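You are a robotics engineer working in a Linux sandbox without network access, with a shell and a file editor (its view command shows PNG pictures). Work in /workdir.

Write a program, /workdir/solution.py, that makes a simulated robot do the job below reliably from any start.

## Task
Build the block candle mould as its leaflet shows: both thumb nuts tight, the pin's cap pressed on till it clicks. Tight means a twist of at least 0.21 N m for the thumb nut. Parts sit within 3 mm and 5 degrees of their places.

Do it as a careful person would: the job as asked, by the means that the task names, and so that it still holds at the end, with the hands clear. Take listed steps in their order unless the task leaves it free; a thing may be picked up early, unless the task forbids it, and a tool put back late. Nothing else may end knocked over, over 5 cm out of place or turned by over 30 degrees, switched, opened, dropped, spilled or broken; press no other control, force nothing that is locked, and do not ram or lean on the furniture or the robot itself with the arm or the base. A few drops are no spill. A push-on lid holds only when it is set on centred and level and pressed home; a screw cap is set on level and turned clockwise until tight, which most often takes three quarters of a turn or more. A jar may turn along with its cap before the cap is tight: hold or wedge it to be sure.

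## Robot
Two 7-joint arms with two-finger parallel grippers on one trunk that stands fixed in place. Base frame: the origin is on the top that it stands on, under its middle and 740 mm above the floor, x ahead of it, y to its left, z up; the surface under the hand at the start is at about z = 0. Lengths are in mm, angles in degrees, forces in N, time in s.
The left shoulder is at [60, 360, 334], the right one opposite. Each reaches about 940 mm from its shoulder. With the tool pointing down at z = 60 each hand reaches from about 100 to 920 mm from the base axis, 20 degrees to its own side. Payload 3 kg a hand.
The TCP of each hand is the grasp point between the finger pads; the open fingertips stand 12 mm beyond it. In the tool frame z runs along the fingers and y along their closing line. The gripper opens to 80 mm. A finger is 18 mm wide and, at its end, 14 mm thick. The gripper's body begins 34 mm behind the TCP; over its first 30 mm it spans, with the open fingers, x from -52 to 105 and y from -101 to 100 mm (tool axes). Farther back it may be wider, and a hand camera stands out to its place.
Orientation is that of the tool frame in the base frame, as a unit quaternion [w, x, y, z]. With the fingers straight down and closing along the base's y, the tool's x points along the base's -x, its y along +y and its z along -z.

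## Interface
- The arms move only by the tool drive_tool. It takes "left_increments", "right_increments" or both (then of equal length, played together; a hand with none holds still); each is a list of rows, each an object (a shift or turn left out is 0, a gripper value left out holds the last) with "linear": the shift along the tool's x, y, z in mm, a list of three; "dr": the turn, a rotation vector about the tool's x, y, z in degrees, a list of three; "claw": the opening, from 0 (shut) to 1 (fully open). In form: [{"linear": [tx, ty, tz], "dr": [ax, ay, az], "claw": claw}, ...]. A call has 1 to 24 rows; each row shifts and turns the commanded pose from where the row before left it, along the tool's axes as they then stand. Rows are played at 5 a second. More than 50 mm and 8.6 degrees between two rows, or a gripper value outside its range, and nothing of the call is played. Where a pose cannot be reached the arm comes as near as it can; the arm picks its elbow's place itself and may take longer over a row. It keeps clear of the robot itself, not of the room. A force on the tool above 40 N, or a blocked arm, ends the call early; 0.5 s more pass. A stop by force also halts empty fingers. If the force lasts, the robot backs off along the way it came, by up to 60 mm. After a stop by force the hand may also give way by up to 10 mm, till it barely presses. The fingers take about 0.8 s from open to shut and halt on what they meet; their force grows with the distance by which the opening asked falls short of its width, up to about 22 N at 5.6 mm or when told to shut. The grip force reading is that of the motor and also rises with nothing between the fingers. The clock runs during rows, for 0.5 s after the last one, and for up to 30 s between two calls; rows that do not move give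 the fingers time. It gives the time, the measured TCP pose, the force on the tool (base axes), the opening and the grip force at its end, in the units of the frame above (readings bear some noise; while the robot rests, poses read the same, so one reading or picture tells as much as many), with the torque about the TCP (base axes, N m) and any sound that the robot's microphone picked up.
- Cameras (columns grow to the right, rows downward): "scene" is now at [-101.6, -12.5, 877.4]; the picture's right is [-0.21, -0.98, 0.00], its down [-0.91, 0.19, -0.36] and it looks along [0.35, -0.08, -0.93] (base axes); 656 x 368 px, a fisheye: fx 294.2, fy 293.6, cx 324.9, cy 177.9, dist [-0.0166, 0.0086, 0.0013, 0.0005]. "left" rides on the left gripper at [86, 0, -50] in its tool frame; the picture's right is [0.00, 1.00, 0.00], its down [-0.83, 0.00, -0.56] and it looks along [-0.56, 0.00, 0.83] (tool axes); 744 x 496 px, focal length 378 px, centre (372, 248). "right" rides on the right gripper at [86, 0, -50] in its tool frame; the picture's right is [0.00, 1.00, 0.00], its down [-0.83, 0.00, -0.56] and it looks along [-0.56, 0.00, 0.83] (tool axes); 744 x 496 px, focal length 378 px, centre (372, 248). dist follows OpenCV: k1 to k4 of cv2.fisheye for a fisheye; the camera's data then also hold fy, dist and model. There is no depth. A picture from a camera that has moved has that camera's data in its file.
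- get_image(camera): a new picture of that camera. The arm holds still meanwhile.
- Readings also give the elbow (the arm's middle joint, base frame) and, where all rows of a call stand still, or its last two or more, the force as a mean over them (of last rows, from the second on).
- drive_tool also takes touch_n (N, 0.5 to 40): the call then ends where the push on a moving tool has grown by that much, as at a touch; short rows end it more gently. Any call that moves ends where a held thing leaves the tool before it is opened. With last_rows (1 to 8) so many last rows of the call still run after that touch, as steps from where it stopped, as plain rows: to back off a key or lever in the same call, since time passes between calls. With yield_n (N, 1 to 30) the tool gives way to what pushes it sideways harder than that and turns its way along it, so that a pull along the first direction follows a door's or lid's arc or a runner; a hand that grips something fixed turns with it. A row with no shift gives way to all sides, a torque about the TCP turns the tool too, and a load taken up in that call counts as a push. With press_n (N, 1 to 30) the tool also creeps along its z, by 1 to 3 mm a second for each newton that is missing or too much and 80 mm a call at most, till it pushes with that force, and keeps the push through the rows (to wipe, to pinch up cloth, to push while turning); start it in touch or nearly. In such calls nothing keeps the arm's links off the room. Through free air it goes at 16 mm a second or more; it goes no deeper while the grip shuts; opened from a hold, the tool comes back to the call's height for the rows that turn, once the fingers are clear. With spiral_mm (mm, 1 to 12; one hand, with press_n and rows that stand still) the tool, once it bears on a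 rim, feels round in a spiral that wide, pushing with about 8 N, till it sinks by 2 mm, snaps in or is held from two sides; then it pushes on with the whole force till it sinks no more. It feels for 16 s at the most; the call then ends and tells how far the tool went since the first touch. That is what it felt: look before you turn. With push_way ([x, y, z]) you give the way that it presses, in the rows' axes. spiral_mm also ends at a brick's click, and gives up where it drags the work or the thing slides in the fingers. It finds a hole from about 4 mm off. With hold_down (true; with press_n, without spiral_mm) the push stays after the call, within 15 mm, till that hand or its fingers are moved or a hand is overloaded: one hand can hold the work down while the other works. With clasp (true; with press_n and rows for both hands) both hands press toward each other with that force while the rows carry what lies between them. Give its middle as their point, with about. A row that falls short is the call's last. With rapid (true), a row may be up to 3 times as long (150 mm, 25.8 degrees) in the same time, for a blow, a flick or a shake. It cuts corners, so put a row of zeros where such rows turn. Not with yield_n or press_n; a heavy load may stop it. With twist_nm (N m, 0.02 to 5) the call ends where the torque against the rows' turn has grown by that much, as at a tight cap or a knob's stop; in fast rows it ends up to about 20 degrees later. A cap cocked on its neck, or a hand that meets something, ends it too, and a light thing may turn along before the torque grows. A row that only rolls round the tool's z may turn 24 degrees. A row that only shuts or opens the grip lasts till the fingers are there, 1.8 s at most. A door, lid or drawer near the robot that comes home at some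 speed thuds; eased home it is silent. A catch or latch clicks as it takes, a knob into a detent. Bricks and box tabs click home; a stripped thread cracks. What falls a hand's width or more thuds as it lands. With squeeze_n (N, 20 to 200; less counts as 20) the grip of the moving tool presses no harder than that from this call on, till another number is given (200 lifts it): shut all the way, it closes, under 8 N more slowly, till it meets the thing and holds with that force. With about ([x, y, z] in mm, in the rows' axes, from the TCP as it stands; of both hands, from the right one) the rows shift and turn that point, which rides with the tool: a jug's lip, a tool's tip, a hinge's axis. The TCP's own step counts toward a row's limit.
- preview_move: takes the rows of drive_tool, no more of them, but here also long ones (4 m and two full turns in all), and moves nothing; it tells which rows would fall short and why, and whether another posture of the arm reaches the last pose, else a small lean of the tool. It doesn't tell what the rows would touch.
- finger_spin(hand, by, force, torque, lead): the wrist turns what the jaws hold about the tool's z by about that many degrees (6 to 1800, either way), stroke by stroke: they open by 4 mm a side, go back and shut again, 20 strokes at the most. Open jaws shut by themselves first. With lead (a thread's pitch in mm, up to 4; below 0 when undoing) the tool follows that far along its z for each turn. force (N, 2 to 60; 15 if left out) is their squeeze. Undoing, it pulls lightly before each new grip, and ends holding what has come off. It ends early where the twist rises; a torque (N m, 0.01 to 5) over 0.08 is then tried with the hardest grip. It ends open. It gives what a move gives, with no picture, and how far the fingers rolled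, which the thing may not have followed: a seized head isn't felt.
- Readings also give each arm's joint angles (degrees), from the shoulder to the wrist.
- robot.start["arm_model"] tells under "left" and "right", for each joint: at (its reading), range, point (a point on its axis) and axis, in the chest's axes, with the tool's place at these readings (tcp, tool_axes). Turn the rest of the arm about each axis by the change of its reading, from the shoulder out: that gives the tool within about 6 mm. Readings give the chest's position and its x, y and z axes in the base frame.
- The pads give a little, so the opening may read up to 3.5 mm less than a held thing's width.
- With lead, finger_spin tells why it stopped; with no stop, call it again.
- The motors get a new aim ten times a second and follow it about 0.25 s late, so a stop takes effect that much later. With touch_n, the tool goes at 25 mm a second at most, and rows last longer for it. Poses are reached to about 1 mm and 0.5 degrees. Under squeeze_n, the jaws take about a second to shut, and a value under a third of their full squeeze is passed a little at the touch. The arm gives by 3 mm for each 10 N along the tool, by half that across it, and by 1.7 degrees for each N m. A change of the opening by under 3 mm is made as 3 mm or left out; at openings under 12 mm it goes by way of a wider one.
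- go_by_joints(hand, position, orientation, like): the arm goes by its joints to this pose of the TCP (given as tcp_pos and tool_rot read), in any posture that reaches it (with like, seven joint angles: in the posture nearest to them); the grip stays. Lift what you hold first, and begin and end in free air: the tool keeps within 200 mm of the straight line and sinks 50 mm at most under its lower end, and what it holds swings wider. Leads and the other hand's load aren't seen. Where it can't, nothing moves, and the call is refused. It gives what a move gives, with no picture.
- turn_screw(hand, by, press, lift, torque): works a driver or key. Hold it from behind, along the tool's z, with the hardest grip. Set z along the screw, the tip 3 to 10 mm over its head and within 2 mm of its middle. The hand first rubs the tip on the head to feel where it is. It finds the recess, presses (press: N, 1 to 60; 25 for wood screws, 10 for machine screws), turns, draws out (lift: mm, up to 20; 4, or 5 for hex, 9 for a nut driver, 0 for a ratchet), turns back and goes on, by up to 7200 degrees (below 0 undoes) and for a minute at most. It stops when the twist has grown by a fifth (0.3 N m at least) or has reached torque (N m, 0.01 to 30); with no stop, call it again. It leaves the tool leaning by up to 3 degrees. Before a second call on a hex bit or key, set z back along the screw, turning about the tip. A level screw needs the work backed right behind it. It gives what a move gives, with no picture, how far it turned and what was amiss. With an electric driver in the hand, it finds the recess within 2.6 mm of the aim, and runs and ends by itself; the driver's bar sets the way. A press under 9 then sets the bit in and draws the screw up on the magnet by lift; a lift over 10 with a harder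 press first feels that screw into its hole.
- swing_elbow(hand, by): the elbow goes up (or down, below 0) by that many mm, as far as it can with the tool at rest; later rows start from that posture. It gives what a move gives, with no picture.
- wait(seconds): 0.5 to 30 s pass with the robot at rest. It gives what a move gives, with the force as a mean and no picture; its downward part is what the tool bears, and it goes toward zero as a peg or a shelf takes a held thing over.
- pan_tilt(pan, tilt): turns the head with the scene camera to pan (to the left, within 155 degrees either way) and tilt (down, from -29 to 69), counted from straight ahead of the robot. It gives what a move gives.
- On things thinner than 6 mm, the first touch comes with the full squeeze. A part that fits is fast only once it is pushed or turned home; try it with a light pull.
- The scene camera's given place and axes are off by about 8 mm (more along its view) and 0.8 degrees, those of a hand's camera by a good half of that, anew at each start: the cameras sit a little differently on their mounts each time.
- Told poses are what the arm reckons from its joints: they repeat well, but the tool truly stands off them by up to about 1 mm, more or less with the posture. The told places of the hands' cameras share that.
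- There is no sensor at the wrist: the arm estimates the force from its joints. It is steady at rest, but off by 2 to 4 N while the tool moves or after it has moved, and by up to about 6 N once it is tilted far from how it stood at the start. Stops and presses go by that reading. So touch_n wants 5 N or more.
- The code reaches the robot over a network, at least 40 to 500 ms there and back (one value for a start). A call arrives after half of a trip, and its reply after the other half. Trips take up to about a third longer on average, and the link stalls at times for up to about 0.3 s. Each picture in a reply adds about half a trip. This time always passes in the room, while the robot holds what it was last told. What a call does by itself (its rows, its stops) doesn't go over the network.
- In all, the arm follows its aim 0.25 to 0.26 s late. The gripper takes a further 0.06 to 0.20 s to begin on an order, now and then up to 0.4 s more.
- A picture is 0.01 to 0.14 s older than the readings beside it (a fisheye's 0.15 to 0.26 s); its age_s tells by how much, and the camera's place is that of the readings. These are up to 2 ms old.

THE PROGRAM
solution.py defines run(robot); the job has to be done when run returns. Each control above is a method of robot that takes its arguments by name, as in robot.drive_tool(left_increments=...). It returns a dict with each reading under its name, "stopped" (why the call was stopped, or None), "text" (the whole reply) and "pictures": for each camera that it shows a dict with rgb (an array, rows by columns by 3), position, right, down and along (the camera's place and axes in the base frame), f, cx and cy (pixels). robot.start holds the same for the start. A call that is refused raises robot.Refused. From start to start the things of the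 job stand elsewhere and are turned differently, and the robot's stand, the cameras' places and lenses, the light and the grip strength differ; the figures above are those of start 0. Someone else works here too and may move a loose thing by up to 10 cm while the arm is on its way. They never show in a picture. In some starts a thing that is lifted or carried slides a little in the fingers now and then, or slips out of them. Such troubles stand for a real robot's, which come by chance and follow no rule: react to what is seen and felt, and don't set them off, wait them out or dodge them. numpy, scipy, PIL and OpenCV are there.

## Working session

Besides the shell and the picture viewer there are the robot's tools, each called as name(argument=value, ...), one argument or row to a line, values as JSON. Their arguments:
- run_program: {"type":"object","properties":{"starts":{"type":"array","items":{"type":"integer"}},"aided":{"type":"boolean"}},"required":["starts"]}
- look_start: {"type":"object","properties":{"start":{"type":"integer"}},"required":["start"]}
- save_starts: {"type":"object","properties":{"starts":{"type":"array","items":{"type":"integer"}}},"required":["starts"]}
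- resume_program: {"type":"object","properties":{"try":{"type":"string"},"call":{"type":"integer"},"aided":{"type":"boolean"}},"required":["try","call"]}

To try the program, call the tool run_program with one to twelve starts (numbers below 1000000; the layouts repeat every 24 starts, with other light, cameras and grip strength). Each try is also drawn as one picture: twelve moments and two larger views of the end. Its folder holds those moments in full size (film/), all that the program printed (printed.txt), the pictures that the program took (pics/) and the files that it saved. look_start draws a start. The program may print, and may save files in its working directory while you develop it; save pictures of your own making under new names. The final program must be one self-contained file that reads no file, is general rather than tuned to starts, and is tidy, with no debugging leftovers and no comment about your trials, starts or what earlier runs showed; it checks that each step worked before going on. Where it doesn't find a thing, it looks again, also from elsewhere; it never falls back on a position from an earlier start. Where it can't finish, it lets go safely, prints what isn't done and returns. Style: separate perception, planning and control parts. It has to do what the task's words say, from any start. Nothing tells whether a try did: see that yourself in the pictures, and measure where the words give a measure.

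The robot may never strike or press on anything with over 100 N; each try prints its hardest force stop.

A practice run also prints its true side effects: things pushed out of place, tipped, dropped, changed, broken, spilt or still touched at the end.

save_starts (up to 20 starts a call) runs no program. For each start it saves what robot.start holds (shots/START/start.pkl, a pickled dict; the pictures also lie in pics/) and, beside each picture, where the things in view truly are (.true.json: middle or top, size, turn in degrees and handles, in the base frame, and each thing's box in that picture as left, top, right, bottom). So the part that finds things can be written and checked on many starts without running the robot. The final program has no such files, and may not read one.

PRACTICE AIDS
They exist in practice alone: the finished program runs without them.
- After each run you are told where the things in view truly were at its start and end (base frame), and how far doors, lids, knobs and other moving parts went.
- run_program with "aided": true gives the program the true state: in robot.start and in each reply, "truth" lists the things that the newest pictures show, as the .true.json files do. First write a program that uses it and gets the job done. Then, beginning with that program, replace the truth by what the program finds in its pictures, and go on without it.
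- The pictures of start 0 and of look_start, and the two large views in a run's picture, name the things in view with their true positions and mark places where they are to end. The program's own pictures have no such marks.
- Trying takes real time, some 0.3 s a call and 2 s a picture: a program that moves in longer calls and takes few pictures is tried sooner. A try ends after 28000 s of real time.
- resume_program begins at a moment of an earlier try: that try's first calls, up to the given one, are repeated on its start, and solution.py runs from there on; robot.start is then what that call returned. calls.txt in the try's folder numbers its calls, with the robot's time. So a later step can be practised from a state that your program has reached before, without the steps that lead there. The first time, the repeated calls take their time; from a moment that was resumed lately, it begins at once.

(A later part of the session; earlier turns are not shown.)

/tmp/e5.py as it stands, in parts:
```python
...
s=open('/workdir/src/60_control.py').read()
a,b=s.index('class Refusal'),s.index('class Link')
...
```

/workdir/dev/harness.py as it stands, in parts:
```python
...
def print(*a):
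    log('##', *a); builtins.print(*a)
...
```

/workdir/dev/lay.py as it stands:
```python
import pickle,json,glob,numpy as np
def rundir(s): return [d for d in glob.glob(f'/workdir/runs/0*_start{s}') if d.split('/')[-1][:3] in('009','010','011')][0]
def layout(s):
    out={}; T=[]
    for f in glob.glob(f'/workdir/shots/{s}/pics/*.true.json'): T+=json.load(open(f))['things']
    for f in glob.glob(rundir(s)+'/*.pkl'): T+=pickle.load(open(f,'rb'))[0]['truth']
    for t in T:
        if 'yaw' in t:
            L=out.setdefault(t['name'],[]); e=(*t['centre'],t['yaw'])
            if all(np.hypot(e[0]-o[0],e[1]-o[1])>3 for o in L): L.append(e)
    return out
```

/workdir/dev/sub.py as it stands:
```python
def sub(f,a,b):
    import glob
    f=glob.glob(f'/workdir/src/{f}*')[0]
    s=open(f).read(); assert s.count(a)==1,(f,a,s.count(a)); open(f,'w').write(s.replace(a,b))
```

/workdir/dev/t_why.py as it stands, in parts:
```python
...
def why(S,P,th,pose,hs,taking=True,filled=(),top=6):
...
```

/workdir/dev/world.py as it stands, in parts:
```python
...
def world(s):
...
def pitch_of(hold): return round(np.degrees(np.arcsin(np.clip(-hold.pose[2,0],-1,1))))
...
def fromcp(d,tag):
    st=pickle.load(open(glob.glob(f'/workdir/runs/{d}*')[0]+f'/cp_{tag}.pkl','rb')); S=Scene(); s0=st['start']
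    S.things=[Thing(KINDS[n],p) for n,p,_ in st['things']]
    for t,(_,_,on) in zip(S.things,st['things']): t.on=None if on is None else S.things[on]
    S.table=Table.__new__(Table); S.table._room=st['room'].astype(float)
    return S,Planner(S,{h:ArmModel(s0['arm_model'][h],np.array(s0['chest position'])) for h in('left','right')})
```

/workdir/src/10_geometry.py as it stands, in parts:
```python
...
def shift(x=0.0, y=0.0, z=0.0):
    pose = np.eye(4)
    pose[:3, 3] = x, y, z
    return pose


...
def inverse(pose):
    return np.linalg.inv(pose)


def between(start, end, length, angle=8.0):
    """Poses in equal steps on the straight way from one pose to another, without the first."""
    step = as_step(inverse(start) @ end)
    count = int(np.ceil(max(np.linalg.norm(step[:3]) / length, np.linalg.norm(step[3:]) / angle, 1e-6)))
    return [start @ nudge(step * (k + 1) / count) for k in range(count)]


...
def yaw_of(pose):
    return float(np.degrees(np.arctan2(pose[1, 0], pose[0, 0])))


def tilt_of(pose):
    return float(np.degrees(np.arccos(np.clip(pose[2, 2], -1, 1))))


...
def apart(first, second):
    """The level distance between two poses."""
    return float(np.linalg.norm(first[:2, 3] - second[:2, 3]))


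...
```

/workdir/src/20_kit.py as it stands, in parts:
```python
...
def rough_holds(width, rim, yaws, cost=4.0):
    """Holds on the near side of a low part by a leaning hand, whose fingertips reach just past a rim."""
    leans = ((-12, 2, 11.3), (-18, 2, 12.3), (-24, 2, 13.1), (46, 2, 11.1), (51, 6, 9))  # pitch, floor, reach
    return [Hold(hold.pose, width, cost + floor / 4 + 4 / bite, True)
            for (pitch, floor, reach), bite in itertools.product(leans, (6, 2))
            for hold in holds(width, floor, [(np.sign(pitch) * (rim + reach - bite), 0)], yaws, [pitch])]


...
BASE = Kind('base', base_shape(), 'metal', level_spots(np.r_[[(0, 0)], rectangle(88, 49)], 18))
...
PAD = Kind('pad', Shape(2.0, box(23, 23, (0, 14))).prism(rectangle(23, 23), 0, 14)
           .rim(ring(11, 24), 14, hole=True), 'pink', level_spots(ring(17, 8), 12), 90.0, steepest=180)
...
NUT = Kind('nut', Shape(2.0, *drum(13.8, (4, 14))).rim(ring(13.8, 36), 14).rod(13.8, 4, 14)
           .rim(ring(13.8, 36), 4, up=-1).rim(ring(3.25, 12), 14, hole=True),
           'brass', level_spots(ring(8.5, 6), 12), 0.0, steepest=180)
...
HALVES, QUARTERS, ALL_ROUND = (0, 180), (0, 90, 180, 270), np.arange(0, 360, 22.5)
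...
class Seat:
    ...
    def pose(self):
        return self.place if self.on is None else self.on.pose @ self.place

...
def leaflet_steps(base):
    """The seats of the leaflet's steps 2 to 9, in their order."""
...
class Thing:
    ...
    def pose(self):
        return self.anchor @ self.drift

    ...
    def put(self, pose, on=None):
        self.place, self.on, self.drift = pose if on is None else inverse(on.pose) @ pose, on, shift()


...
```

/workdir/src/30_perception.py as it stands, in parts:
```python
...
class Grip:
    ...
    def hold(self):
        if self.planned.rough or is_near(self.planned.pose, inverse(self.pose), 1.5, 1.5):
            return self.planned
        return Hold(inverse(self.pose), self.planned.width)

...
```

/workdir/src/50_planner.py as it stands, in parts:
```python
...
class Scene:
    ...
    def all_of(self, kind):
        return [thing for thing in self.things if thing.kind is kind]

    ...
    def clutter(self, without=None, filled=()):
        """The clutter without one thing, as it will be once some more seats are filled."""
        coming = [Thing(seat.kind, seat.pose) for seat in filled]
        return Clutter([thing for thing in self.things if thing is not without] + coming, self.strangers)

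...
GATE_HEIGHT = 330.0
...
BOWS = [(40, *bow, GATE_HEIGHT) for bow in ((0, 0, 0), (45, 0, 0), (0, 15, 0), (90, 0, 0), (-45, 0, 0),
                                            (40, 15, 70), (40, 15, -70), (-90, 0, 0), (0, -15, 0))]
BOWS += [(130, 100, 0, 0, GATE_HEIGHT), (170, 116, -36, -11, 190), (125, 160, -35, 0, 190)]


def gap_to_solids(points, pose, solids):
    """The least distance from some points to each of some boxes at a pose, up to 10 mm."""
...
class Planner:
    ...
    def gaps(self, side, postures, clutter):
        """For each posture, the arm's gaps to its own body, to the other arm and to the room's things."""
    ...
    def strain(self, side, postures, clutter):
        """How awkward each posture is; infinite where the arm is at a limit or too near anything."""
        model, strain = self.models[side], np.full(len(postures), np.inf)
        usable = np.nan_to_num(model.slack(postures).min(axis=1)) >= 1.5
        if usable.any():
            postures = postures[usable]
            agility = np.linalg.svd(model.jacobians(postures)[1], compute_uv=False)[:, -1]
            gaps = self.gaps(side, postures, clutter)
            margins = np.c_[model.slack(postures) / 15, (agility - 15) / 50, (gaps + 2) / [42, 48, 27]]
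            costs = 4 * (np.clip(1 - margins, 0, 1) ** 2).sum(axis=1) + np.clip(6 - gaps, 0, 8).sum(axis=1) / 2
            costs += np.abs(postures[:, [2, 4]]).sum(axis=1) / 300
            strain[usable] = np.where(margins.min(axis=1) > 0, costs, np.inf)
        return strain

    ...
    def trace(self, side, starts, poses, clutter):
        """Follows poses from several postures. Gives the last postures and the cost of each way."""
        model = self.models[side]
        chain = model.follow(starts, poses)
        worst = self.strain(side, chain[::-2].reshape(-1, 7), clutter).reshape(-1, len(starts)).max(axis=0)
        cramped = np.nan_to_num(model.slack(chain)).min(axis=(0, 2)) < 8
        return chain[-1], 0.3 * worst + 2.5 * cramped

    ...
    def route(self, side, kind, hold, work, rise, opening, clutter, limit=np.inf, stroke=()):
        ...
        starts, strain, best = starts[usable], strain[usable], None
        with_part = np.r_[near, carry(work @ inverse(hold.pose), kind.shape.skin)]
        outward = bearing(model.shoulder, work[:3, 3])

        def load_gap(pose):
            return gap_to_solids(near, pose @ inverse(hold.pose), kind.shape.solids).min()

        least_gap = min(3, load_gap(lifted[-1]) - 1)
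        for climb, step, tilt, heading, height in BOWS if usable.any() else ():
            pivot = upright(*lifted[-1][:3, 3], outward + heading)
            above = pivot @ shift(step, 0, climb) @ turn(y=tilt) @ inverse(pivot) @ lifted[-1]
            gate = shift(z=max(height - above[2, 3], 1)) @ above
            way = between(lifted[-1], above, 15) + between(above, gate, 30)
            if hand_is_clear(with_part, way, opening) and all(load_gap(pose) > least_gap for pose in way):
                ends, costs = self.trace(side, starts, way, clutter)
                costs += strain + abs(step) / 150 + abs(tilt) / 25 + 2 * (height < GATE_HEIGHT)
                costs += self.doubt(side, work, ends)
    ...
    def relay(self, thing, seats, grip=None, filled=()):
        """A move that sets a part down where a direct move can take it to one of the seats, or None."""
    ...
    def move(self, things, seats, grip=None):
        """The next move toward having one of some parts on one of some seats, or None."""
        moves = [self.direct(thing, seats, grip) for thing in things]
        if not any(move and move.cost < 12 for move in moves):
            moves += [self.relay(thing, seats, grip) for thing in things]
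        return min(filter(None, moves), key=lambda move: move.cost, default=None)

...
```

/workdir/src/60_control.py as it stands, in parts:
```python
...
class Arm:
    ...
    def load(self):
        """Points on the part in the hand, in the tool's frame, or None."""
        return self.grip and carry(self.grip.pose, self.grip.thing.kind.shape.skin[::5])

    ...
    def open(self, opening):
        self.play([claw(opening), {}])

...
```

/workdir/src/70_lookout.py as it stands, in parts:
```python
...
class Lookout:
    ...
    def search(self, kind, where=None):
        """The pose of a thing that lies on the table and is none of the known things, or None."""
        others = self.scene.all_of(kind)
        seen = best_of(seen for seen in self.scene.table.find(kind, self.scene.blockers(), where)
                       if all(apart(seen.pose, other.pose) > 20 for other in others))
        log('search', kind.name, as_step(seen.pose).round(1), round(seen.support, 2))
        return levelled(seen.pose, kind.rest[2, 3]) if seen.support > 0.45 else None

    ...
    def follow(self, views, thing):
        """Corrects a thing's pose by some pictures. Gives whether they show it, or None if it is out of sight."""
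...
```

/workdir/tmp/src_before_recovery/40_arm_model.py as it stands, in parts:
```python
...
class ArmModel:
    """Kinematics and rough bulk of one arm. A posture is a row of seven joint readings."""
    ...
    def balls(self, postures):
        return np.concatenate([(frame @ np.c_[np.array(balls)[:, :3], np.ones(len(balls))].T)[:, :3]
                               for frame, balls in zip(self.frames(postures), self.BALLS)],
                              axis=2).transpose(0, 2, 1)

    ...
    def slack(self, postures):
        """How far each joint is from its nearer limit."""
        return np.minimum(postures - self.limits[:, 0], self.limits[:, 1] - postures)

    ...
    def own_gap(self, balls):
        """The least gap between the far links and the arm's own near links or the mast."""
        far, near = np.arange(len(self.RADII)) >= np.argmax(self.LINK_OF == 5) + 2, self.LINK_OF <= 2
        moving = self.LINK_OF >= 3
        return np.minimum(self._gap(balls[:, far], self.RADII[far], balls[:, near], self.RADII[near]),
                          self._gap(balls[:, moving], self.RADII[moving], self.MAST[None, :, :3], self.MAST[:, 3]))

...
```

View /workdir/tmp/m.png

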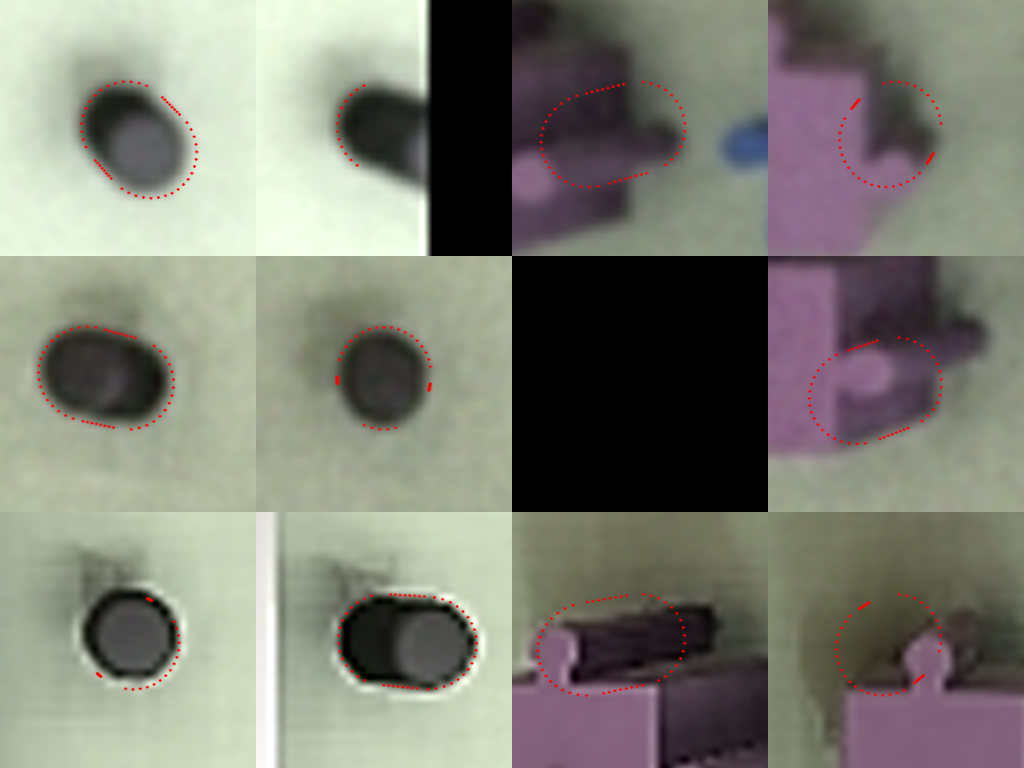

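```bash
cd /workdir && grep -h "would fall short: row" runs/038_start{56,66}/log.txt | cut -c1-170; cat > tmp/q4.py <<'E'
exec(open('/workdir/dev/world.py').read())
def detail(P,r,tag):
    m=P.models[r.side]; way=between(r.gate,r.above,30)+between(r.above,r.lifted,15)+between(r.lifted,r.work,12)
    q=m.follow(r.posture[None],way)[:,0]; b=m.balls(q); o=P.other_arm[r.side]
    sp=np.linalg.norm(b[:,:,None]-o[:,None],axis=-1)-m.RADII[:,None]-m.RADII
    k=np.unravel_index(sp.argmin(),sp.shape)
    ms=np.linalg.norm(b[:,:,None]-m.MAST[None,None,:,:3],axis=-1)-m.RADII[:,None]-m.MAST[:,3]; ms[:,m.LINK_OF<3]=999; j=np.unravel_index(ms.argmin(),ms.shape)
    print(tag,r.side,'work',r.work[:3,3],'z',r.work[:3,2],'q',q[-1].round(),'arm gap',sp.min().round(),'step',k[0],'of',len(q),'link',m.LINK_OF[k[1]],b[k[0],k[1]].round(),'vs',m.LINK_OF[k[2]],o[0,k[2]].round(),'mast',ms.min().round(),'link',m.LINK_OF[j[1]],b[j[0],j[1]].round(),m.MAST[j[2]],'own',m.own_gap(b).min().round())
if __name__=='__main__':
  for d,tag,kind,fill in (('037_start31','survey',PAD,0),('038_start56','t12',NUT,0),('038_start66','survey',NUT,1),('038_start66','11',NUT,0),('038_start60','survey',PAD,0)):
    S,P=fromcp(d,tag); base=S.all_of(BASE)[0]; steps=leaflet_steps(base); seats=[s for s in steps if s.kind is kind]
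    if tag=='t12': seats=seats[1:]
    if tag=='11': seats=seats[:1]
    ths=[t for t in S.all_of(kind) if t.on is None]
    if fill: m=P.relay(min(ths,key=lambda t:t.pose[0,3]),seats,None,steps[:12])
    else: m=P.move(ths,seats)
    print(d,tag,m.cost); detail(P,m.fetch,' fetch'); detail(P,m.bring,' bring')
E
OMP_NUM_THREADS=1 python3 tmp/q4.py
```

```text
700 preview_move left hand would fall short: row 1, 2, 3, 4, 5, 6 (row 1: the arm would meet the other arm; short by 237.0 mm and 0.0 degrees; another posture of the arm 
704 preview_move left hand would fall short: row 1, 2, 3, 4, 5, 6 (row 1: the arm would meet the other arm; short by 237.0 mm and 0.0 degrees; another posture of the arm 
708 preview_move left hand would fall short: row 1, 2, 3, 4, 5, 6 (row 1: the arm would meet the other arm; short by 237.0 mm and 0.0 degrees; another posture of the arm 
75 preview_move left hand would fall short: row 1, 2, 3, 4, 5, 6 (row 1: the arm would meet the other arm; short by 264.0 mm and 0.0 degrees; another posture of the arm r
80 preview_move left hand would fall short: row 1, 2, 3, 4, 5, 6 (row 1: the arm would meet the other arm; short by 265.0 mm and 0.0 degrees; another posture of the arm r
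85 preview_move left hand would fall short: row 1, 2, 3, 4, 5, 6 (row 1: the arm would meet the other arm; short by 264.0 mm and 0.0 degrees; another posture of the arm r
90 preview_move left hand would fall short: row 1, 2, 3, 4, 5, 6 (row 1: the arm would meet the other arm; short by 264.0 mm and 0.0 degrees; another posture of the arm r
95 preview_move left hand would fall short: row 1, 2, 3, 4, 5, 6 (row 1: the arm would meet the other arm; short by 265.0 mm and 0.0 degrees; another posture of the arm r
100 preview_move left hand would fall short: row 1, 2, 3, 4, 5, 6 (row 1: the arm would meet the other arm; short by 265.0 mm and 0.0 degrees; another posture of the arm 
105 preview_move left hand would fall short: row 1, 2, 3, 4, 5, 6 (row 1: the arm would meet the other arm; short by 266.0 mm and 0.0 degrees; another posture of the arm 
110 preview_move left hand would fall short: row 1, 2, 3, 4, 5, 6 (row 1: the arm would meet the other arm; short by 265.0 mm and 0.0 degrees; another posture of the arm 
116 preview_move left hand would fall short: row 1, 2, 3, 4, 5, 6 (row 1: the arm would meet the other arm; short by 267.0 mm and 0.0 degrees; another posture of the arm 
125 preview_move left hand would fall short: row 1, 2, 3, 4, 5, 6 (row 1: the arm would meet the other arm; short by 264.0 mm and 0.0 degrees; another posture of the arm 
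129 preview_move left hand would fall short: row 1, 2, 3, 4, 5, 6 (row 1: the arm would meet the other arm; short by 267.0 mm and 0.0 degrees; another posture of the arm 
601 preview_move left hand would fall short: row 1, 2, 3, 4, 5, 6 (row 1: the arm would meet the other arm; short by 99.0 mm and 0.0 degrees; another posture of the arm r
605 preview_move left hand would fall short: row 1, 2, 3, 4, 5, 6 (row 1: the arm would meet the other arm; short by 99.0 mm and 0.0 degrees; another posture of the arm r
609 preview_move left hand would fall short: row 1, 2, 3, 4, 5, 6 (row 1: the arm would meet the other arm; short by 99.0 mm and 0.0 degrees; another posture of the arm r
613 preview_move left hand would fall short: row 1, 2, 3, 4, 5, 6 (row 1: the arm would meet the other arm; short by 99.0 mm and 0.0 degrees; another posture of the arm r
617 preview_move left hand would fall short: row 1, 2, 3, 4, 5, 6 (row 1: the arm would meet the other arm; short by 99.0 mm and 0.0 degrees; another posture of the arm r
621 preview_move left hand would fall short: row 1, 2, 3, 4, 5, 6 (row 1: the arm would meet the other arm; short by 99.0 mm and 0.0 degrees; another posture of the arm r
037_start31 survey 8.727090011401948
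 fetch left work [ 195.46 -280.95   20.39] z [-0.49  0.08 -0.87] q [72. 52.  0. 86. 31. 60. 44.] arm gap 1.0 step 16 of 17 link 7 [ 149. -271.  125.] vs 0 [  65. -356.  107.] mast 101.0 link 4 [103.  55. 455.] [-68.   0. 430.  22.] own 101.0
 bring left work [ 266.32 -142.98   37.39] z [-0.22  0.45 -0.87] q [ 65.  42.   2. 101.   0.  67.   4.] arm gap 59.0 step 0 of 13 link 7 [ 205. -203.  346.] vs 2 [  71. -277.  348.] mast 141.0 link 4 [121.  91. 517.] [-78.2   0.  490.   22. ] own 141.0
038_start56 t12 3.2599210276109885
 fetch left work [ 157.79 -197.92   15.  ] z [ 0.  0. -1.] q [ 79.  36.   1. 121.  -2.  23. -31.] arm gap 2.0 step 0 of 15 link 7 [ 143. -213.  356.] vs 2 [  70. -277.  348.] mast 93.0 link 4 [ 53. 103. 543.] [-83.3   0.  520.   22. ] own 93.0
 bring left work [276.79 -39.27 146.5 ] z [ 0.  0. -1.] q [ 54.   4.   8. 146.  -1.  30.  64.] arm gap 162.0 step 2 of 10 link 7 [ 276. -111.  355.] vs 2 [  70. -277.  348.] mast 168.0 link 7 [184. -38. 213.] [-27.2   0.  190.   22. ] own 168.0
038_start66 survey 13.761305241866918
 fetch left work [ 179.25 -250.18   15.61] z [-0.2  -0.04 -0.98] q [ 60.  44.  17. 108.   1.  31. -96.] arm gap -3.0 step 0 of 13 link 7 [ 159. -253.  355.] vs 2 [  70. -277.  348.] mast 144.0 link 4 [123.  93. 519.] [-78.2   0.  490.   22. ] own 144.0
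 bring left work [145.17 -27.73  15.61] z [-0.12  0.17 -0.98] q [  73.   22.    4.  147.    7.   23. -167.] arm gap 93.0 step 1 of 14 link 7 [  87. -104.  351.] vs 2 [  70. -277.  348.] mast 43.0 link 7 [ 83. -82.  66.] [ 16. -11.  32.  30.] own 43.0
038_start66 11 5.758123461237891
 fetch left work [ 209.56 -375.95   16.61] z [-0.21 -0.   -0.98] q [  69.   65.   12.   64.    1.   55. -106.] arm gap -0.0 step 10 of 15 link 7 [ 189. -375.  109.] vs 0 [  65. -356.  107.] mast 95.0 link 4 [109.  40. 406.] [-57.8   0.  370.   22. ] own 95.0
 bring left work [ 218.11 -175.16  148.11] z [-0.21  0.02 -0.98] q [  72.   19.   -1.  121.   16.   46. -127.] arm gap 57.0 step 0 of 9 link 7 [ 220. -258.  351.] vs 2 [  70. -277.  348.] mast 142.0 link 4 [ 66. 170. 605.] [-95.   0. 610.  34.] own 142.0
038_start60 survey 15.627220394769038
 fetch right work [ 200.71 -340.42   16.81] z [-0.62 -0.36 -0.69] q [ 97.  41. -54. 164.  46.  55. -43.] arm gap 285.0 step 14 of 15 link 3 [ 60. -80. 510.] vs 1 [ 60. 292. 334.] mast 23.0 link 3 [ -72. -106.  501.] [-78.2   0.  490.   22. ] own 3.0
 bring right work [164.1  160.    16.81] z [-0.72  0.   -0.69] q [ 62.  41.   6. 113.  46.  58.  31.] arm gap 49.0 step 13 of 14 link 7 [202. 242.  53.] vs 0 [121. 345.   4.] mast 125.0 link 7 [158. 111.  27.] [16. 11. 32. 30.] own 125.0
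```

```bash
cd /workdir && cat dev/m_self.py; cat dev/t_why.py
```

```text
def dev_main(b, st):
    P, pilot = b.planner, b.pilot
    rng = np.random.default_rng(int(abs(b.link.readings['right_tcp_pos'][0]) * 10))
    pilot.begin()
    data, clutter = [], b.scene.clutter()
    b.scene.strangers = np.concatenate([lattice(20, 300, 700, 0) + [300, -200, 150], lattice(20, 0, 700, 100) + [500, -200, 200]])
    room = b.scene.clutter()
    t_end = time.time() + 1100
    def random_tool(x, y, z, most=50):
        return shift(x, y, z) @ turn(z=rng.uniform(0, 360)) @ turn(y=most * rng.uniform() ** 1.5) @ turn(z=rng.choice([0, 180, rng.uniform(0, 360)])) @ FINGERS_DOWN
    for side, count in (('right', 22), ('left', 8), ('right', 0), ('left', 8), ('right', 0), ('left', 8), ('right', 14)):
        arm, model = b.arms[side], P.models[side]
        if side == 'right' and count == 0:
            P.parked['right'] = np.array([rng.uniform(-110, -50), rng.uniform(-30, 15), 0, rng.uniform(100, 125), 0, 60, 0])
            P.other_arm['left'] = model.balls(P.parked['right'])
            pilot.travel(arm, P.parked['right'])
        done = 0
        while done < count and time.time() < t_end:
            mode = rng.uniform()
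            if (side == 'right' and mode < 0.75) or (side == 'left' and mode < 0.6):
                a, r = np.radians(rng.uniform(-100, 100) if side == 'right' else rng.uniform(-10, 100)), rng.uniform(130, 300)
                x, y = 60 + r * np.cos(a), -360 + r * np.sin(a)
            else:
                x, y = rng.uniform(50, 220), rng.uniform(-250, 120)
            gate = random_tool(x, y, 330)
            qs, strain = P.stances(side, gate, room)
            qs = qs[strain < 3]
            if not len(qs): continue
            q = qs[rng.integers(len(qs))]
            tests = []
            for _ in range(40):
                low = shift(*rng.normal(0, 25, 2), -rng.uniform(0, 320)) @ gate
                low = shift(*low[:3, 3]) @ turn(*rng.normal(0, 7, 3)) @ shift(*-low[:3, 3]) @ low
                aim = np.array([60, -360]) if mode < (0.75 if side == 'right' else 0.6) else np.array([-30, 0])
                way = unit(aim - low[:2, 3]) @ turn(z=rng.normal(0, 25))[:2, :2]
                end = shift(*(150 * way), rng.uniform(-40, 0) * (low[2, 3] > 50)) @ low
                chain = model.follow(q[None], between(gate, low, 12) + between(low, end, 12))[:, 0]
                ok = np.cumprod(np.nan_to_num(model.slack(chain).min(axis=1)) > 8).astype(bool)
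                if ok.sum() > 2 and P.gaps(side, chain[ok], clutter)[:, :2].min() < 10:
                    tests.append((low, end))
                if len(tests) == 8: break
            if len(tests) < 3: continue
            try:
                pilot.travel(arm, q); arm.play([{}])
            except Trouble as t:
                data.append(dict(side=side, refused=q, other=b.arms['left' if side == 'right' else 'right'].reading('joint angles'), text=str(t))); continue
            done += 1
            for poses in tests:
                text = b.link.call('preview_move', **{f'{side}_increments': rows_through([arm.tool, *poses])})['text']
                data.append(dict(side=side, q=arm.reading('joint angles'), tool=arm.tool, poses=poses, text=text, other=b.arms['left' if side == 'right' else 'right'].reading('joint angles')))
            pickle.dump(dict(data=data, start=b._start), open('self.pkl', 'wb'))
    print(len(data))
exec(open('/workdir/dev/world.py').read())
def why(S,P,th,pose,hs,taking=True,filled=(),top=6):
    cl=S.clutter(th,filled); near=cl.near(pose,300); out=[]
    for side in('right','left'):
        m=P.models[side]
        for h in hs:
            w=pose@h.pose
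            if not hand_is_clear(near,[w],opening_for(h,taking)): continue
            q=m.postures(w)
            if not len(q): continue
            g=P.gaps(side,q,cl); sl=m.slack(q).min(axis=1); ag=np.linalg.svd(m.jacobians(q)[1],compute_uv=False)[:,-1]
            sc=np.c_[g-[3,8,0],sl-1.5,ag-15].min(axis=1); i=sc.argmax()
            out.append((sc[i],side,round(yaw_of(w@FINGERS_DOWN)),-pitch_of(h),h.pose[:2,3].round(),g[i].round(),sl[i].round(),ag[i].round(),q[i].round()))
    for side in('right','left'):
        for o in sorted([o for o in out if o[1]==side],key=lambda o:-o[0])[:top]: print('  ',round(o[0],1),*o[1:])
if __name__=='__main__':
  for s,k,i in((4,NUT,1),(18,NUT,0),(18,NUT,1),(12,PAD,0),(10,PAD,0),(15,PAD,0)):
    S,P=world(s); th=S.all_of(k)[i]; print(s,k.name,th.pose[:2,3].round(),round(yaw_of(th.pose))); why(S,P,th,th.pose,k.holds,top=3)
```

```bash
cd /workdir && cat dev/t_selfeval.py | head -50; ls runs/035*/self.pkl; python3 - <<'E'
import pickle,glob,re,collections
c=collections.Counter()
for f in glob.glob('/workdir/runs/035*/self.pkl'):
    for d in pickle.load(open(f,'rb'))['data']:
        m=re.search(r'row \d+: ([^;]*);',d['text']); c[d['side'],m and m.group(1)]+=1
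print(c)
E
```

```text
exec(open('/workdir/dev/env.py').read())
S,st=pickle.load(open('/workdir/tmp/self.pkl','rb'))
M={h:ArmModel(st['arm_model'][h],np.array(st['chest position'])) for h in('left','right')}
H=[];Fr=[];Hm=[]
for s in S:
    ch=s['chain']; hit=s['hit'] and 'meet' in s['hit']; n=min(s['n'],len(ch))
    if n<2: continue
    m=M[s['side']]; o=M['left' if s['side']=='right' else 'right']; b=m.balls(ch[:n]); g=np.minimum(m.own_gap(b),m.gap_to_arm(b,o.balls(s['other'])))
    if hit: H.append(g[-1]); Hm.append(g.min())
    else: Fr.append(g.min())
print('hit',len(H),np.percentile(H,[1,5,10,25,50,75,90,95,99]).round()); print('hit min',np.percentile(Hm,[1,5,10,25,50,75,90,95,99]).round()); print('free',len(Fr),np.percentile(Fr,[1,5,10,25,50]).round())
m=M['right']; print(m.own_gap(m.balls([[-38,79,84,161,-79,105,26.],[75,-77,-87,163,-84,110,-186],[96,-63,-95,161,-80,110,-174],[0,30,0,165,0,30,0]])))
runs/035_start0/self.pkl
runs/035_start3/self.pkl
runs/035_start7/self.pkl
Counter({('right', "the arm would meet the robot's body"): 596, ('left', 'the arm would meet the other arm'): 257, ('left', "the arm would meet the robot's body"): 235, ('right', None): 140, ('left', None): 54, ('right', 'the arm would meet the other arm'): 19, ('right', 'joint 4 at its end (1 is at the shoulder)'): 12, ('right', 'joint 4, 7 at its end (1 is at the shoulder)'): 4, ('right', 'joint 2, 4 at its end (1 is at the shoulder)'): 3, ('right', 'joint 1, 4 at its end (1 is at the shoulder)'): 2, ('left', 'joint 4 at its end (1 is at the shoulder)'): 1, ('right', 'joint 1, 2 at its end (1 is at the shoulder)'): 1})
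```

```bash
cd /workdir && cat dev/t_self.py | head -40; cat > tmp/q5.py <<'E'
exec(open('/workdir/dev/env.py').read())
S,st=pickle.load(open('/workdir/tmp/self.pkl','rb'))
M={h:ArmModel(st['arm_model'][h],np.array(st['chest position'])) for h in('left','right')}
import collections; R=collections.defaultdict(list)
for s in S:
    ch=s['chain']; hit=s['hit'] and 'meet' in s['hit']; n=min(s['n'],len(ch))
    if n<2 or not hit: continue
    m=M[s['side']]; o=M['left' if s['side']=='right' else 'right']; b=m.balls(ch[n-1:n]); ob=o.balls(s['other'])
    sp=np.linalg.norm(b[0][:,None]-ob[0][None],axis=-1)-m.RADII[:,None]-m.RADII; k=np.unravel_index(sp.argmin(),sp.shape)
    own=m.own_gap(b)[0]
    if sp.min()<own: R[s['side'],s['hit'][-9:],'mine',int(m.LINK_OF[k[0]]),'its',int(m.LINK_OF[k[1]])].append(sp.min())
    else: R[s['side'],s['hit'][-9:],'own'].append(own)
for k,v in sorted(R.items(),key=str): print(k,len(v),np.percentile(v,[5,25,50,75,95]).round())
E
OMP_NUM_THREADS=1 python3 tmp/q5.py
```

```text
exec(open('/workdir/dev/env.py').read())
import re,collections
S=[];C=collections.Counter()
for f in glob.glob('/workdir/runs/035*/self.pkl'):
    D=pickle.load(open(f,'rb')); st=D['start']
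    M={h:ArmModel(st['arm_model'][h],np.array(st['chest position'])) for h in('left','right')}
    for d in D['data']:
        if 'refused' in d: C['gate '+d['text'][-50:]]+=1; continue
        model=M[d['side']]; way=[d['tool'],*d['poses']]
        m=re.search(r'\(row (\d): ([^;]*); short by ([\d.]+) mm and ([\d.]+)',d['text'])
        C[d['side']+' '+(m[2] if m else 'ok')]+=1
        poses=[];rowof=[];left=[]
        for k in range(2):
            b=between(way[k],way[k+1],3); poses+=b; rowof+=[k+1]*len(b); left+=[np.linalg.norm(p[:3,3]-way[k+1][:3,3]) for p in b]
        chain=model.follow(d['q'][None],poses)[:,0]; rowof,left=np.array(rowof),np.array(left)
        n=len(poses) if not m else int(((rowof<int(m[1]))|((rowof==int(m[1]))&(left>=float(m[3])))).sum())
        ok=np.cumprod(np.nan_to_num(model.slack(chain).min(axis=1))>8).astype(bool)
        S.append(dict(side=d['side'],chain=chain[:min(n+3,ok.sum())],n=n,hit=m[2] if m and n<ok.sum() else None,other=d['other'],short=float(m[3]) if m else 0,row=int(m[1]) if m else 0,L=left[rowof==int(m[1])][0] if m else 0))
pickle.dump((S,st),open('/workdir/tmp/self.pkl','wb'))
print(C)
G=collections.defaultdict(list)
for s in S:
    if s['hit'] and 'meet' in s['hit']:
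        m=M[s['side']]; o=M['left' if s['side']=='right' else 'right']; b=m.balls(s['chain'][max(s['n']-1,0)])[0]
        best=(1e9,)
        for name,c,r,lk in(('own',b,m.RADII,m.LINK_OF),('other',o.balls(s['other'])[0],m.RADII,m.LINK_OF),('mast',m.MAST[:,:3],m.MAST[:,3],np.arange(len(m.MAST))//3)):
            g=np.linalg.norm(b[:,None]-c,axis=2)-m.RADII[:,None]-r
            if name=='own': g[~(((m.LINK_OF[:,None]>=6)&(lk<=2))|((m.LINK_OF[:,None]==5)&(lk<=1)))]=1e9
            g[m.LINK_OF<3]=1e9
            i,j=np.unravel_index(g.argmin(),g.shape)
            if g[i,j]<best[0]: best=(g[i,j],name,int(m.LINK_OF[i]),int(lk[j]))
        G[(s['hit'][-9:],*best[1:])].append(best[0])
for k,v in sorted(G.items()): print(k,len(v),np.percentile(v,[0,10,50,90,100]).round())
print(sorted(round(s['L']-s['short']) for s in S if s['row']==2)[::8])
('left', "ot's body", 'mine', 6, 'its', 2) 1 [3. 3. 3. 3. 3.]
('left', "ot's body", 'mine', 6, 'its', 3) 2 [ 7. 11. 16. 21. 25.]
('left', "ot's body", 'mine', 7, 'its', 0) 48 [-7. -1.  0.  1.  6.]
('left', "ot's body", 'mine', 7, 'its', 1) 1 [1. 1. 1. 1. 1.]
('left', "ot's body", 'mine', 7, 'its', 2) 2 [-2. -0.  2.  4.  5.]
('left', "ot's body", 'own') 165 [-24.  -9.  -5.   0.  39.]
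('left', 'other arm', 'mine', 6, 'its', 1) 6 [-1. -1.  0.  1.  1.]
('left', 'other arm', 'mine', 6, 'its', 2) 59 [-3. -1.  1.  2.  9.]
('left', 'other arm', 'mine', 6, 'its', 3) 5 [-5. -5. -0.  2.  4.]
('left', 'other arm', 'mine', 7, 'its', 0) 9 [-12.  -8.  -2.   2.   4.]
('left', 'other arm', 'mine', 7, 'its', 1) 10 [-2. -1. -0.  1.  2.]
('left', 'other arm', 'mine', 7, 'its', 2) 159 [-5. -1.  1.  3.  7.]
('left', 'other arm', 'own') 3 [-25. -22. -18. -11.  -6.]
('right', "ot's body", 'own') 490 [-31. -12.  -6.  -1.   4.]
('right', 'other arm', 'mine', 6, 'its', 1) 9 [ 6.  9. 15. 17. 19.]
('right', 'other arm', 'mine', 7, 'its', 1) 6 [-1.  4.  7.  9. 15.]
('right', 'other arm', 'own') 4 [0. 1. 3. 6. 9.]
```

```bash
cd /workdir && python3 - <<'E'
exec(open('/workdir/dev/sub.py').read())
sub('50','''            gaps = self.gaps(side, postures, clutter)
            margins = np.c_[model.slack(postures) / 15, (agility - 15) / 50, (gaps + 2) / [42, 48, 27]]''','''            gaps = self.gaps(side, postures, clutter) - [0, 6, 0]
            margins = np.c_[model.slack(postures) / 15, (agility - 15) / 50, (gaps + 2) / [42, 42, 27]]''')
sub('50','chain[::-2].reshape(-1, 7)','chain.reshape(-1, 7)')
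E
cat > tmp/q6.py <<'E'
exec(open('/workdir/dev/t_why.py').read().split("if __name__")[0])
for s,k,i,st in((15,PAD,0,(42,-14,0)),(18,NUT,0,0),(18,NUT,1,0),(4,NUT,1,(42,-14,0)),(12,PAD,0,0),(10,PAD,0,0),(21,PAD,0,0),(7,PAD,0,0)):
    S,P=world(s); th=S.all_of(k)[i]; b=S.all_of(BASE)[0]
    if st: b.put(shift(*st)@b.pose)
    hs=k.holds
    if k is PAD: hs=hs+[h for skew in (30,-30,40,-40) for h in rough_holds(46+abs(skew)/2,19-abs(skew)/3,np.add(QUARTERS,skew),8)]
    print(s,k.name,th.pose[:2,3].round(),round(yaw_of(th.pose)),'r',round(apart(th.pose,shift(60,-360))),'base',b.pose[:2,3],round(yaw_of(b.pose))); why(S,P,th,th.pose,hs,top=3)
E
OMP_NUM_THREADS=1 python3 tmp/q6.py
```

```text
15 pad [ 166. -415.] 0 r 119 base [ 368. -407.] -131
   1.7 right -40 51 [10. -8.] [  5. 443.   9.] 10.0 101.0 [  3.  22. -28. 164.  25.  51. -14.]
   0.6 right 140 -24 [ 13. -11.] [  4. 461.  40.] 4.0 68.0 [ 159.  -33.  160.  153. -151.  -22.  -29.]
   0.4 right 130 -24 [ 11. -13.] [  3. 450.  51.] 7.0 57.0 [ -16.   35.  -32.  157. -132.  -26.  -46.]
   -13.0 left 180 -12 [28. -0.] [51. -5. 67.] 21.0 20.0 [  76.   78.    4.   38.    8.   67. -106.]
   -17.0 left 180 -12 [24. -0.] [28. -9. 69.] 18.0 21.0 [  88.   81.  -28.   37.   42.   71. -114.]
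   -24.5 left -170 -12 [25.  4.] [134. -17.  76.] 17.0 41.0 [ 56.  82.  49.  49. -42.  64. -82.]
18 nut [ 169. -251.] 92 r 154 base [ 255. -106.] 61
   14.0 right -167 -12 [ 2. -9.] [ 17. 380.  39.] 15.0 44.0 [ 18.  26.  28. 159. 148. -11.  64.]
   10.9 right -167 -12 [ 1. -5.] [ 14. 382.  38.] 14.0 45.0 [ 19.  25.  27. 159. 150. -10.  61.]
   -9.2 right -156 0 [0. 0.] [ -6. 421.  62.] 7.0 35.0 [  26.   18.    5.  166. -157.    4.  -16.]
   9.1 left -167 -12 [ 2. -9.] [160.  17.  39.] 13.0 92.0 [-151.  -60. -131.  106.  -49.   41.  -64.]
   5.9 left -167 -12 [ 1. -5.] [158.  14.  43.] 16.0 96.0 [-135.  -49. -148.  108.  -22.   32.  -79.]
   -14.2 left -156 0 [0. 0.] [146.  -6.  45.] 17.0 90.0 [-133.  -49. -147.  106.  -43.   38.  -49.]
18 nut [ 209. -375.] -28 r 150 base [ 255. -106.] 61
   13.0 right -6 46 [5. 2.] [ 16. 201.  68.] 17.0 117.0 [-84. -82. 116. 157.  74. 100. -54.]
   12.7 right 6 46 [4. 3.] [ 16. 213.  82.] 15.0 116.0 [ 92.  62. -61. 159.  63.  77. -52.]
   12.4 right -174 -18 [9. 6.] [ 17. 445.  86.] 14.0 60.0 [  19.   31.  -28.  154. -150.  -19.  -44.]
   9.9 left 163 -18 [10.  2.] [40. 18. 86.] 22.0 32.0 [  87.   77.  -30.   44.   46.   77. -136.]
   9.6 left 174 -18 [10.  4.] [96. 18. 86.] 30.0 47.0 [  68.   69.   11.   56.    7.   63. -117.]
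   9.4 left -174 -18 [9. 6.] [95. 17. 86.] 34.0 58.0 [  70.   65.    8.   63.   13.   56. -109.]
4 nut [ 185. -351.] -14 r 125 base [ 364. -425.] -100
   0.1 right 20 51 [6. 4.] [  3. 444.   7.] 9.0 124.0 [ 10.  18.   1. 165.  -9.  47.   1.]
   -2.1 right -160 -24 [9. 6.] [  1. 348.  42.] 3.0 61.0 [-127.  -42.  130.  159. -123.  -30.  -74.]
   -3.7 right 20 51 [2. 2.] [ -1. 350.  10.] 9.0 90.0 [-109.  -29.  137.  165.   27.   51.  -26.]
   -4.9 left 20 51 [6. 4.] [76.  3.  1.] 36.0 80.0 [ 78.  63. -13.  74.  71.  70.  48.]
   -7.1 left -160 -24 [9. 6.] [54.  1. 51.] 42.0 81.0 [  83.   57.  -10.   80.   44.   50. -114.]
   -8.7 left 20 51 [2. 2.] [72. -1.  3.] 36.0 80.0 [ 79.  63. -14.  74.  72.  70.  48.]
12 pad [ 181. -353.] 30 r 121 base [ 387. -308.] 99
   10.7 right 20 51 [22. -4.] [ 14. 504.  11.] 15.0 100.0 [-62.  43.  55. 159. -51.  70.  34.]
   6.9 right 20 51 [18. -3.] [ 10. 393.  12.] 10.0 103.0 [ 49.  22. -28. 164.  11.  48. -14.]
   5.5 right -140 -24 [26.  5.] [  8. 341.  53.] 10.0 71.0 [-125.  -37.  140.  154. -143.  -23.  -62.]
   5.7 left 20 51 [22. -4.] [86. 14.  8.] 37.0 80.0 [ 76.  62. -12.  74.  69.  69.  48.]
   1.9 left 20 51 [18. -3.] [82. 10. 10.] 37.0 80.0 [ 77.  62. -12.  74.  70.  70.  48.]
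   0.5 left -140 -24 [26.  5.] [227.   8.  16.] 24.0 90.0 [-140.  -63. -140.   92.  -25.   29.  -59.]
10 pad [ 178. -341.] -86 r 120 base [ 364. -397.] -143
   7.3 right -166 -24 [-5. 26.] [ 10. 404.  22.] 9.0 74.0 [  30.   34.  -24.  151. -153.  -24.  -34.]
   4.6 right -176 -18 [ 0. 29.] [  8. 445.   9.] 9.0 60.0 [ -7.  29.  20. 155. 155. -17.  34.]
   3.5 right -166 -24 [-4. 22.] [  6. 408.  22.] 8.0 74.0 [  29.   34.  -22.  151. -156.  -23.  -32.]
   2.3 left -166 -24 [-5. 26.] [191.  10.  36.] 17.0 81.0 [-132.  -62. -147.   83.   -8.   44.  -94.]
   -0.4 left -176 -18 [ 0. 29.] [24.  8. 69.] 7.0 77.0 [ -88.  -60.  157.   76.   46.   59. -126.]
   -1.5 left -166 -24 [-4. 22.] [60.  6. 53.] 43.0 81.0 [  82.   56.  -10.   81.   42.   52. -119.]
21 pad [ 140. -452.] 75 r 122 base [ 349. -392.] -180
   14.2 right -85 51 [-18.  -7.] [ 17. 442.  82.] 16.0 111.0 [-148.  -83.  116.  158.   78.  113.  -44.]
   11.7 right -75 51 [-14.  -8.] [ 15. 448.  82.] 16.0 114.0 [-148.  -71.  117.  158.   71.   99.  -44.]
   11.3 right -95 51 [-22.  -4.] [ 14. 442.  82.] 15.0 109.0 [ 22.  72. -64. 159.  76. 104. -39.]
   -69.1 left -75 -12 [16.  9.] [ 64. -61.  63.] 30.0 64.0 [ 72.  69.  20.  63. -29.  41.  24.]
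   -69.3 left -75 -12 [12.  7.] [125. -61.  49.] 18.0 62.0 [ 58.  81.  51.  58. -66.  54.  34.]
   -71.3 left -25 -12 [ 4. 21.] [ 53. -63.  82.] 17.0 35.0 [ 70.  82.  42.  43. -60.  64.  81.]
7 pad [ 181. -280.] -99 r 145 base [ 260. -130.] 27
   14.8 right -179 -12 [-4. 25.] [ 19. 433.  86.] 16.0 40.0 [  21.   25.   -9.  158. -148.  -11.  -22.]
   14.7 right -119 -12 [-20.   7.] [ 18. 364.  39.] 16.0 45.0 [  60.   26.  -27.  158. -148.  -11.  -59.]
   14.4 right -109 -12 [-25.   4.] [ 21. 335.  34.] 16.0 40.0 [ 50.  25.   7. 158. 148. -11.  18.]
   12.6 left -109 -12 [-25.   4.] [31. 21. 31.] 55.0 68.0 [ 96.  43. -16. 111.  47.  22. -66.]
   10.9 left -179 -12 [-4. 25.] [33. 19. 47.] 49.0 90.0 [  92.   50.  -19.   95.   38.   46. -129.]
   10.3 left -119 -12 [-20.   7.] [33. 18. 28.] 55.0 73.0 [ 95.  44. -16. 109.  46.  25. -76.]
```

```bash
cd /workdir && python3 - <<'E'
exec(open('/workdir/dev/sub.py').read())
sub('50','''            gaps = self.gaps(side, postures, clutter) - [0, 6, 0]
            margins = np.c_[model.slack(postures) / 15, (agility - 15) / 50, (gaps + 2) / [42, 42, 27]]''','''            gaps = self.gaps(side, postures, clutter) - [0, 3, 0]
            margins = np.c_[model.slack(postures) / 15, (agility - 15) / 50, (gaps + 2) / [42, 45, 27]]''')
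sub('50','return chain[-1], 0.3 * worst + 2.5 * cramped','return chain[-1], np.maximum(0.3 * worst, worst - 3) + 2.5 * cramped')
sub('50','''BOWS += [(130, 100, 0, 0, GATE_HEIGHT), (170, 116, -36, -11, 190), (125, 160, -35, 0, 190)]
''','''BOWS += [(130, 100, 0, 0, GATE_HEIGHT), (170, 116, -36, -11, 190), (125, 160, -35, 0, 190)]
WIDE_BOWS = [(climb, step, tilt, heading, height) for height, heading, (climb, step), tilt in itertools.product(
    (GATE_HEIGHT, 190), (0, 30, -30, 60, -60, 90, -90), ((25, 70), (40, 130), (110, 130)), (0, -25))]
''')
sub('50','for climb, step, tilt, heading, height in BOWS if usable.any() else ():','for climb, step, tilt, heading, height in BOWS + WIDE_BOWS * hold.rough if usable.any() else ():')
E
cat > dev/t_hard.py <<'E'
exec(open('/workdir/dev/world.py').read())
def detail(P,r):
    m=P.models[r.side]; way=between(r.gate,r.above,20)+between(r.above,r.lifted,10)+between(r.lifted,r.work,10)
    q=m.follow(r.posture[None],way)[:,0]; g=P.gaps(r.side,q,P.scene.clutter())
    return f'{r.side[0]} cost {r.cost:.1f} gaps {g.min(axis=0).round()} slack {m.slack(q).min().round()} bow {(r.above-r.lifted)[:3,3].round()} tilt {tilt_of(inverse(r.above)@r.lifted):.0f} gate z {r.gate[2,3]:.0f} q {q[-1].round()}'
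CASES=((15,PAD,0,(42,-14,0)),(18,NUT,0,0),(18,NUT,1,0),(4,NUT,1,(42,-14,0)),(12,PAD,0,0),(10,PAD,0,0),(21,PAD,0,0),(7,PAD,0,0))
if sys.argv[0].endswith('t_hard.py'):
  for s,k,i,st in [CASES[int(a)] for a in sys.argv[1:]]:
    S,P=world(s); th=S.all_of(k)[i]; b=S.all_of(BASE)[0]; t=time.time()
    if st: b.put(shift(*st)@b.pose)
    steps=leaflet_steps(b); seats=[x for x in steps if x.kind is k]
    m=P.relay(th,seats,None,steps[:steps.index(seats[0])])
    print(s,k.name,th.pose[:2,3].round(),m and (round(m.cost,1),-pitch_of(m.hold),detail(P,m.fetch)),round(time.time()-t),flush=True)
E
(OMP_NUM_THREADS=1 timeout 570 python3 dev/t_hard.py 0 1 2 3 > tmp/pa.txt 2>&1 & OMP_NUM_THREADS=1 timeout 570 python3 dev/t_hard.py 4 5 6 7 > tmp/pb.txt 2>&1; wait); cat tmp/pa.txt tmp/pb.txt
```

```text
15 pad [ 166. -415.] (np.float64(23.7), -24, 'r cost 16.2 gaps [ -1. 464.  80.] slack 5.0 bow [ 82. -82. 170.] tilt 35 gate z 194 q [ -48.   32.   -9.  155. -150.  -20.  -17.]') 14
18 nut [ 169. -251.] None 201
18 nut [ 209. -375.] (np.float64(10.5), -12, 'r cost 11.1 gaps [  1. 443.  86.] slack 5.0 bow [159. -16. 125.] tilt 35 gate z 190 q [  4.  24.   5. 159. 157. -10.  15.]') 17
4 nut [ 185. -351.] (np.float64(16.2), 51, 'r cost 11.7 gaps [ -1. 265.   8.] slack 10.0 bow [130.  10. 110.] tilt 24 gate z 330 q [ 93.  46. -55. 162.  49.  64. -43.]') 32
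12 pad [ 181. -353.] (np.float64(15.4), 46, 'r cost 7.6 gaps [  4. 265.   7.] slack 10.0 bow [45.  6. 40.] tilt 0 gate z 330 q [101.  46. -56. 163.  51.  59. -47.]') 20
10 pad [ 178. -341.] (np.float64(14.9), 46, 'r cost 6.3 gaps [  3. 218.  22.] slack 13.0 bow [45.  7. 40.] tilt 0 gate z 330 q [ 98.  59. -61. 160.  65.  79. -46.]') 8
21 pad [ 140. -452.] (np.float64(14.1), 46, 'r cost 4.1 gaps [  7. 441.  86.] slack 10.0 bow [ 38. -59.  25.] tilt 0 gate z 330 q [ 17.  64. -64. 164.  80.  95. -34.]') 9
7 pad [ 181. -280.] (np.float64(14.3), -15, 'r cost 12.3 gaps [  2. 421.  71.] slack 12.0 bow [139.  80. 125.] tilt 35 gate z 190 q [-14.  29.  45. 162. 130. -14.  89.]') 6
```

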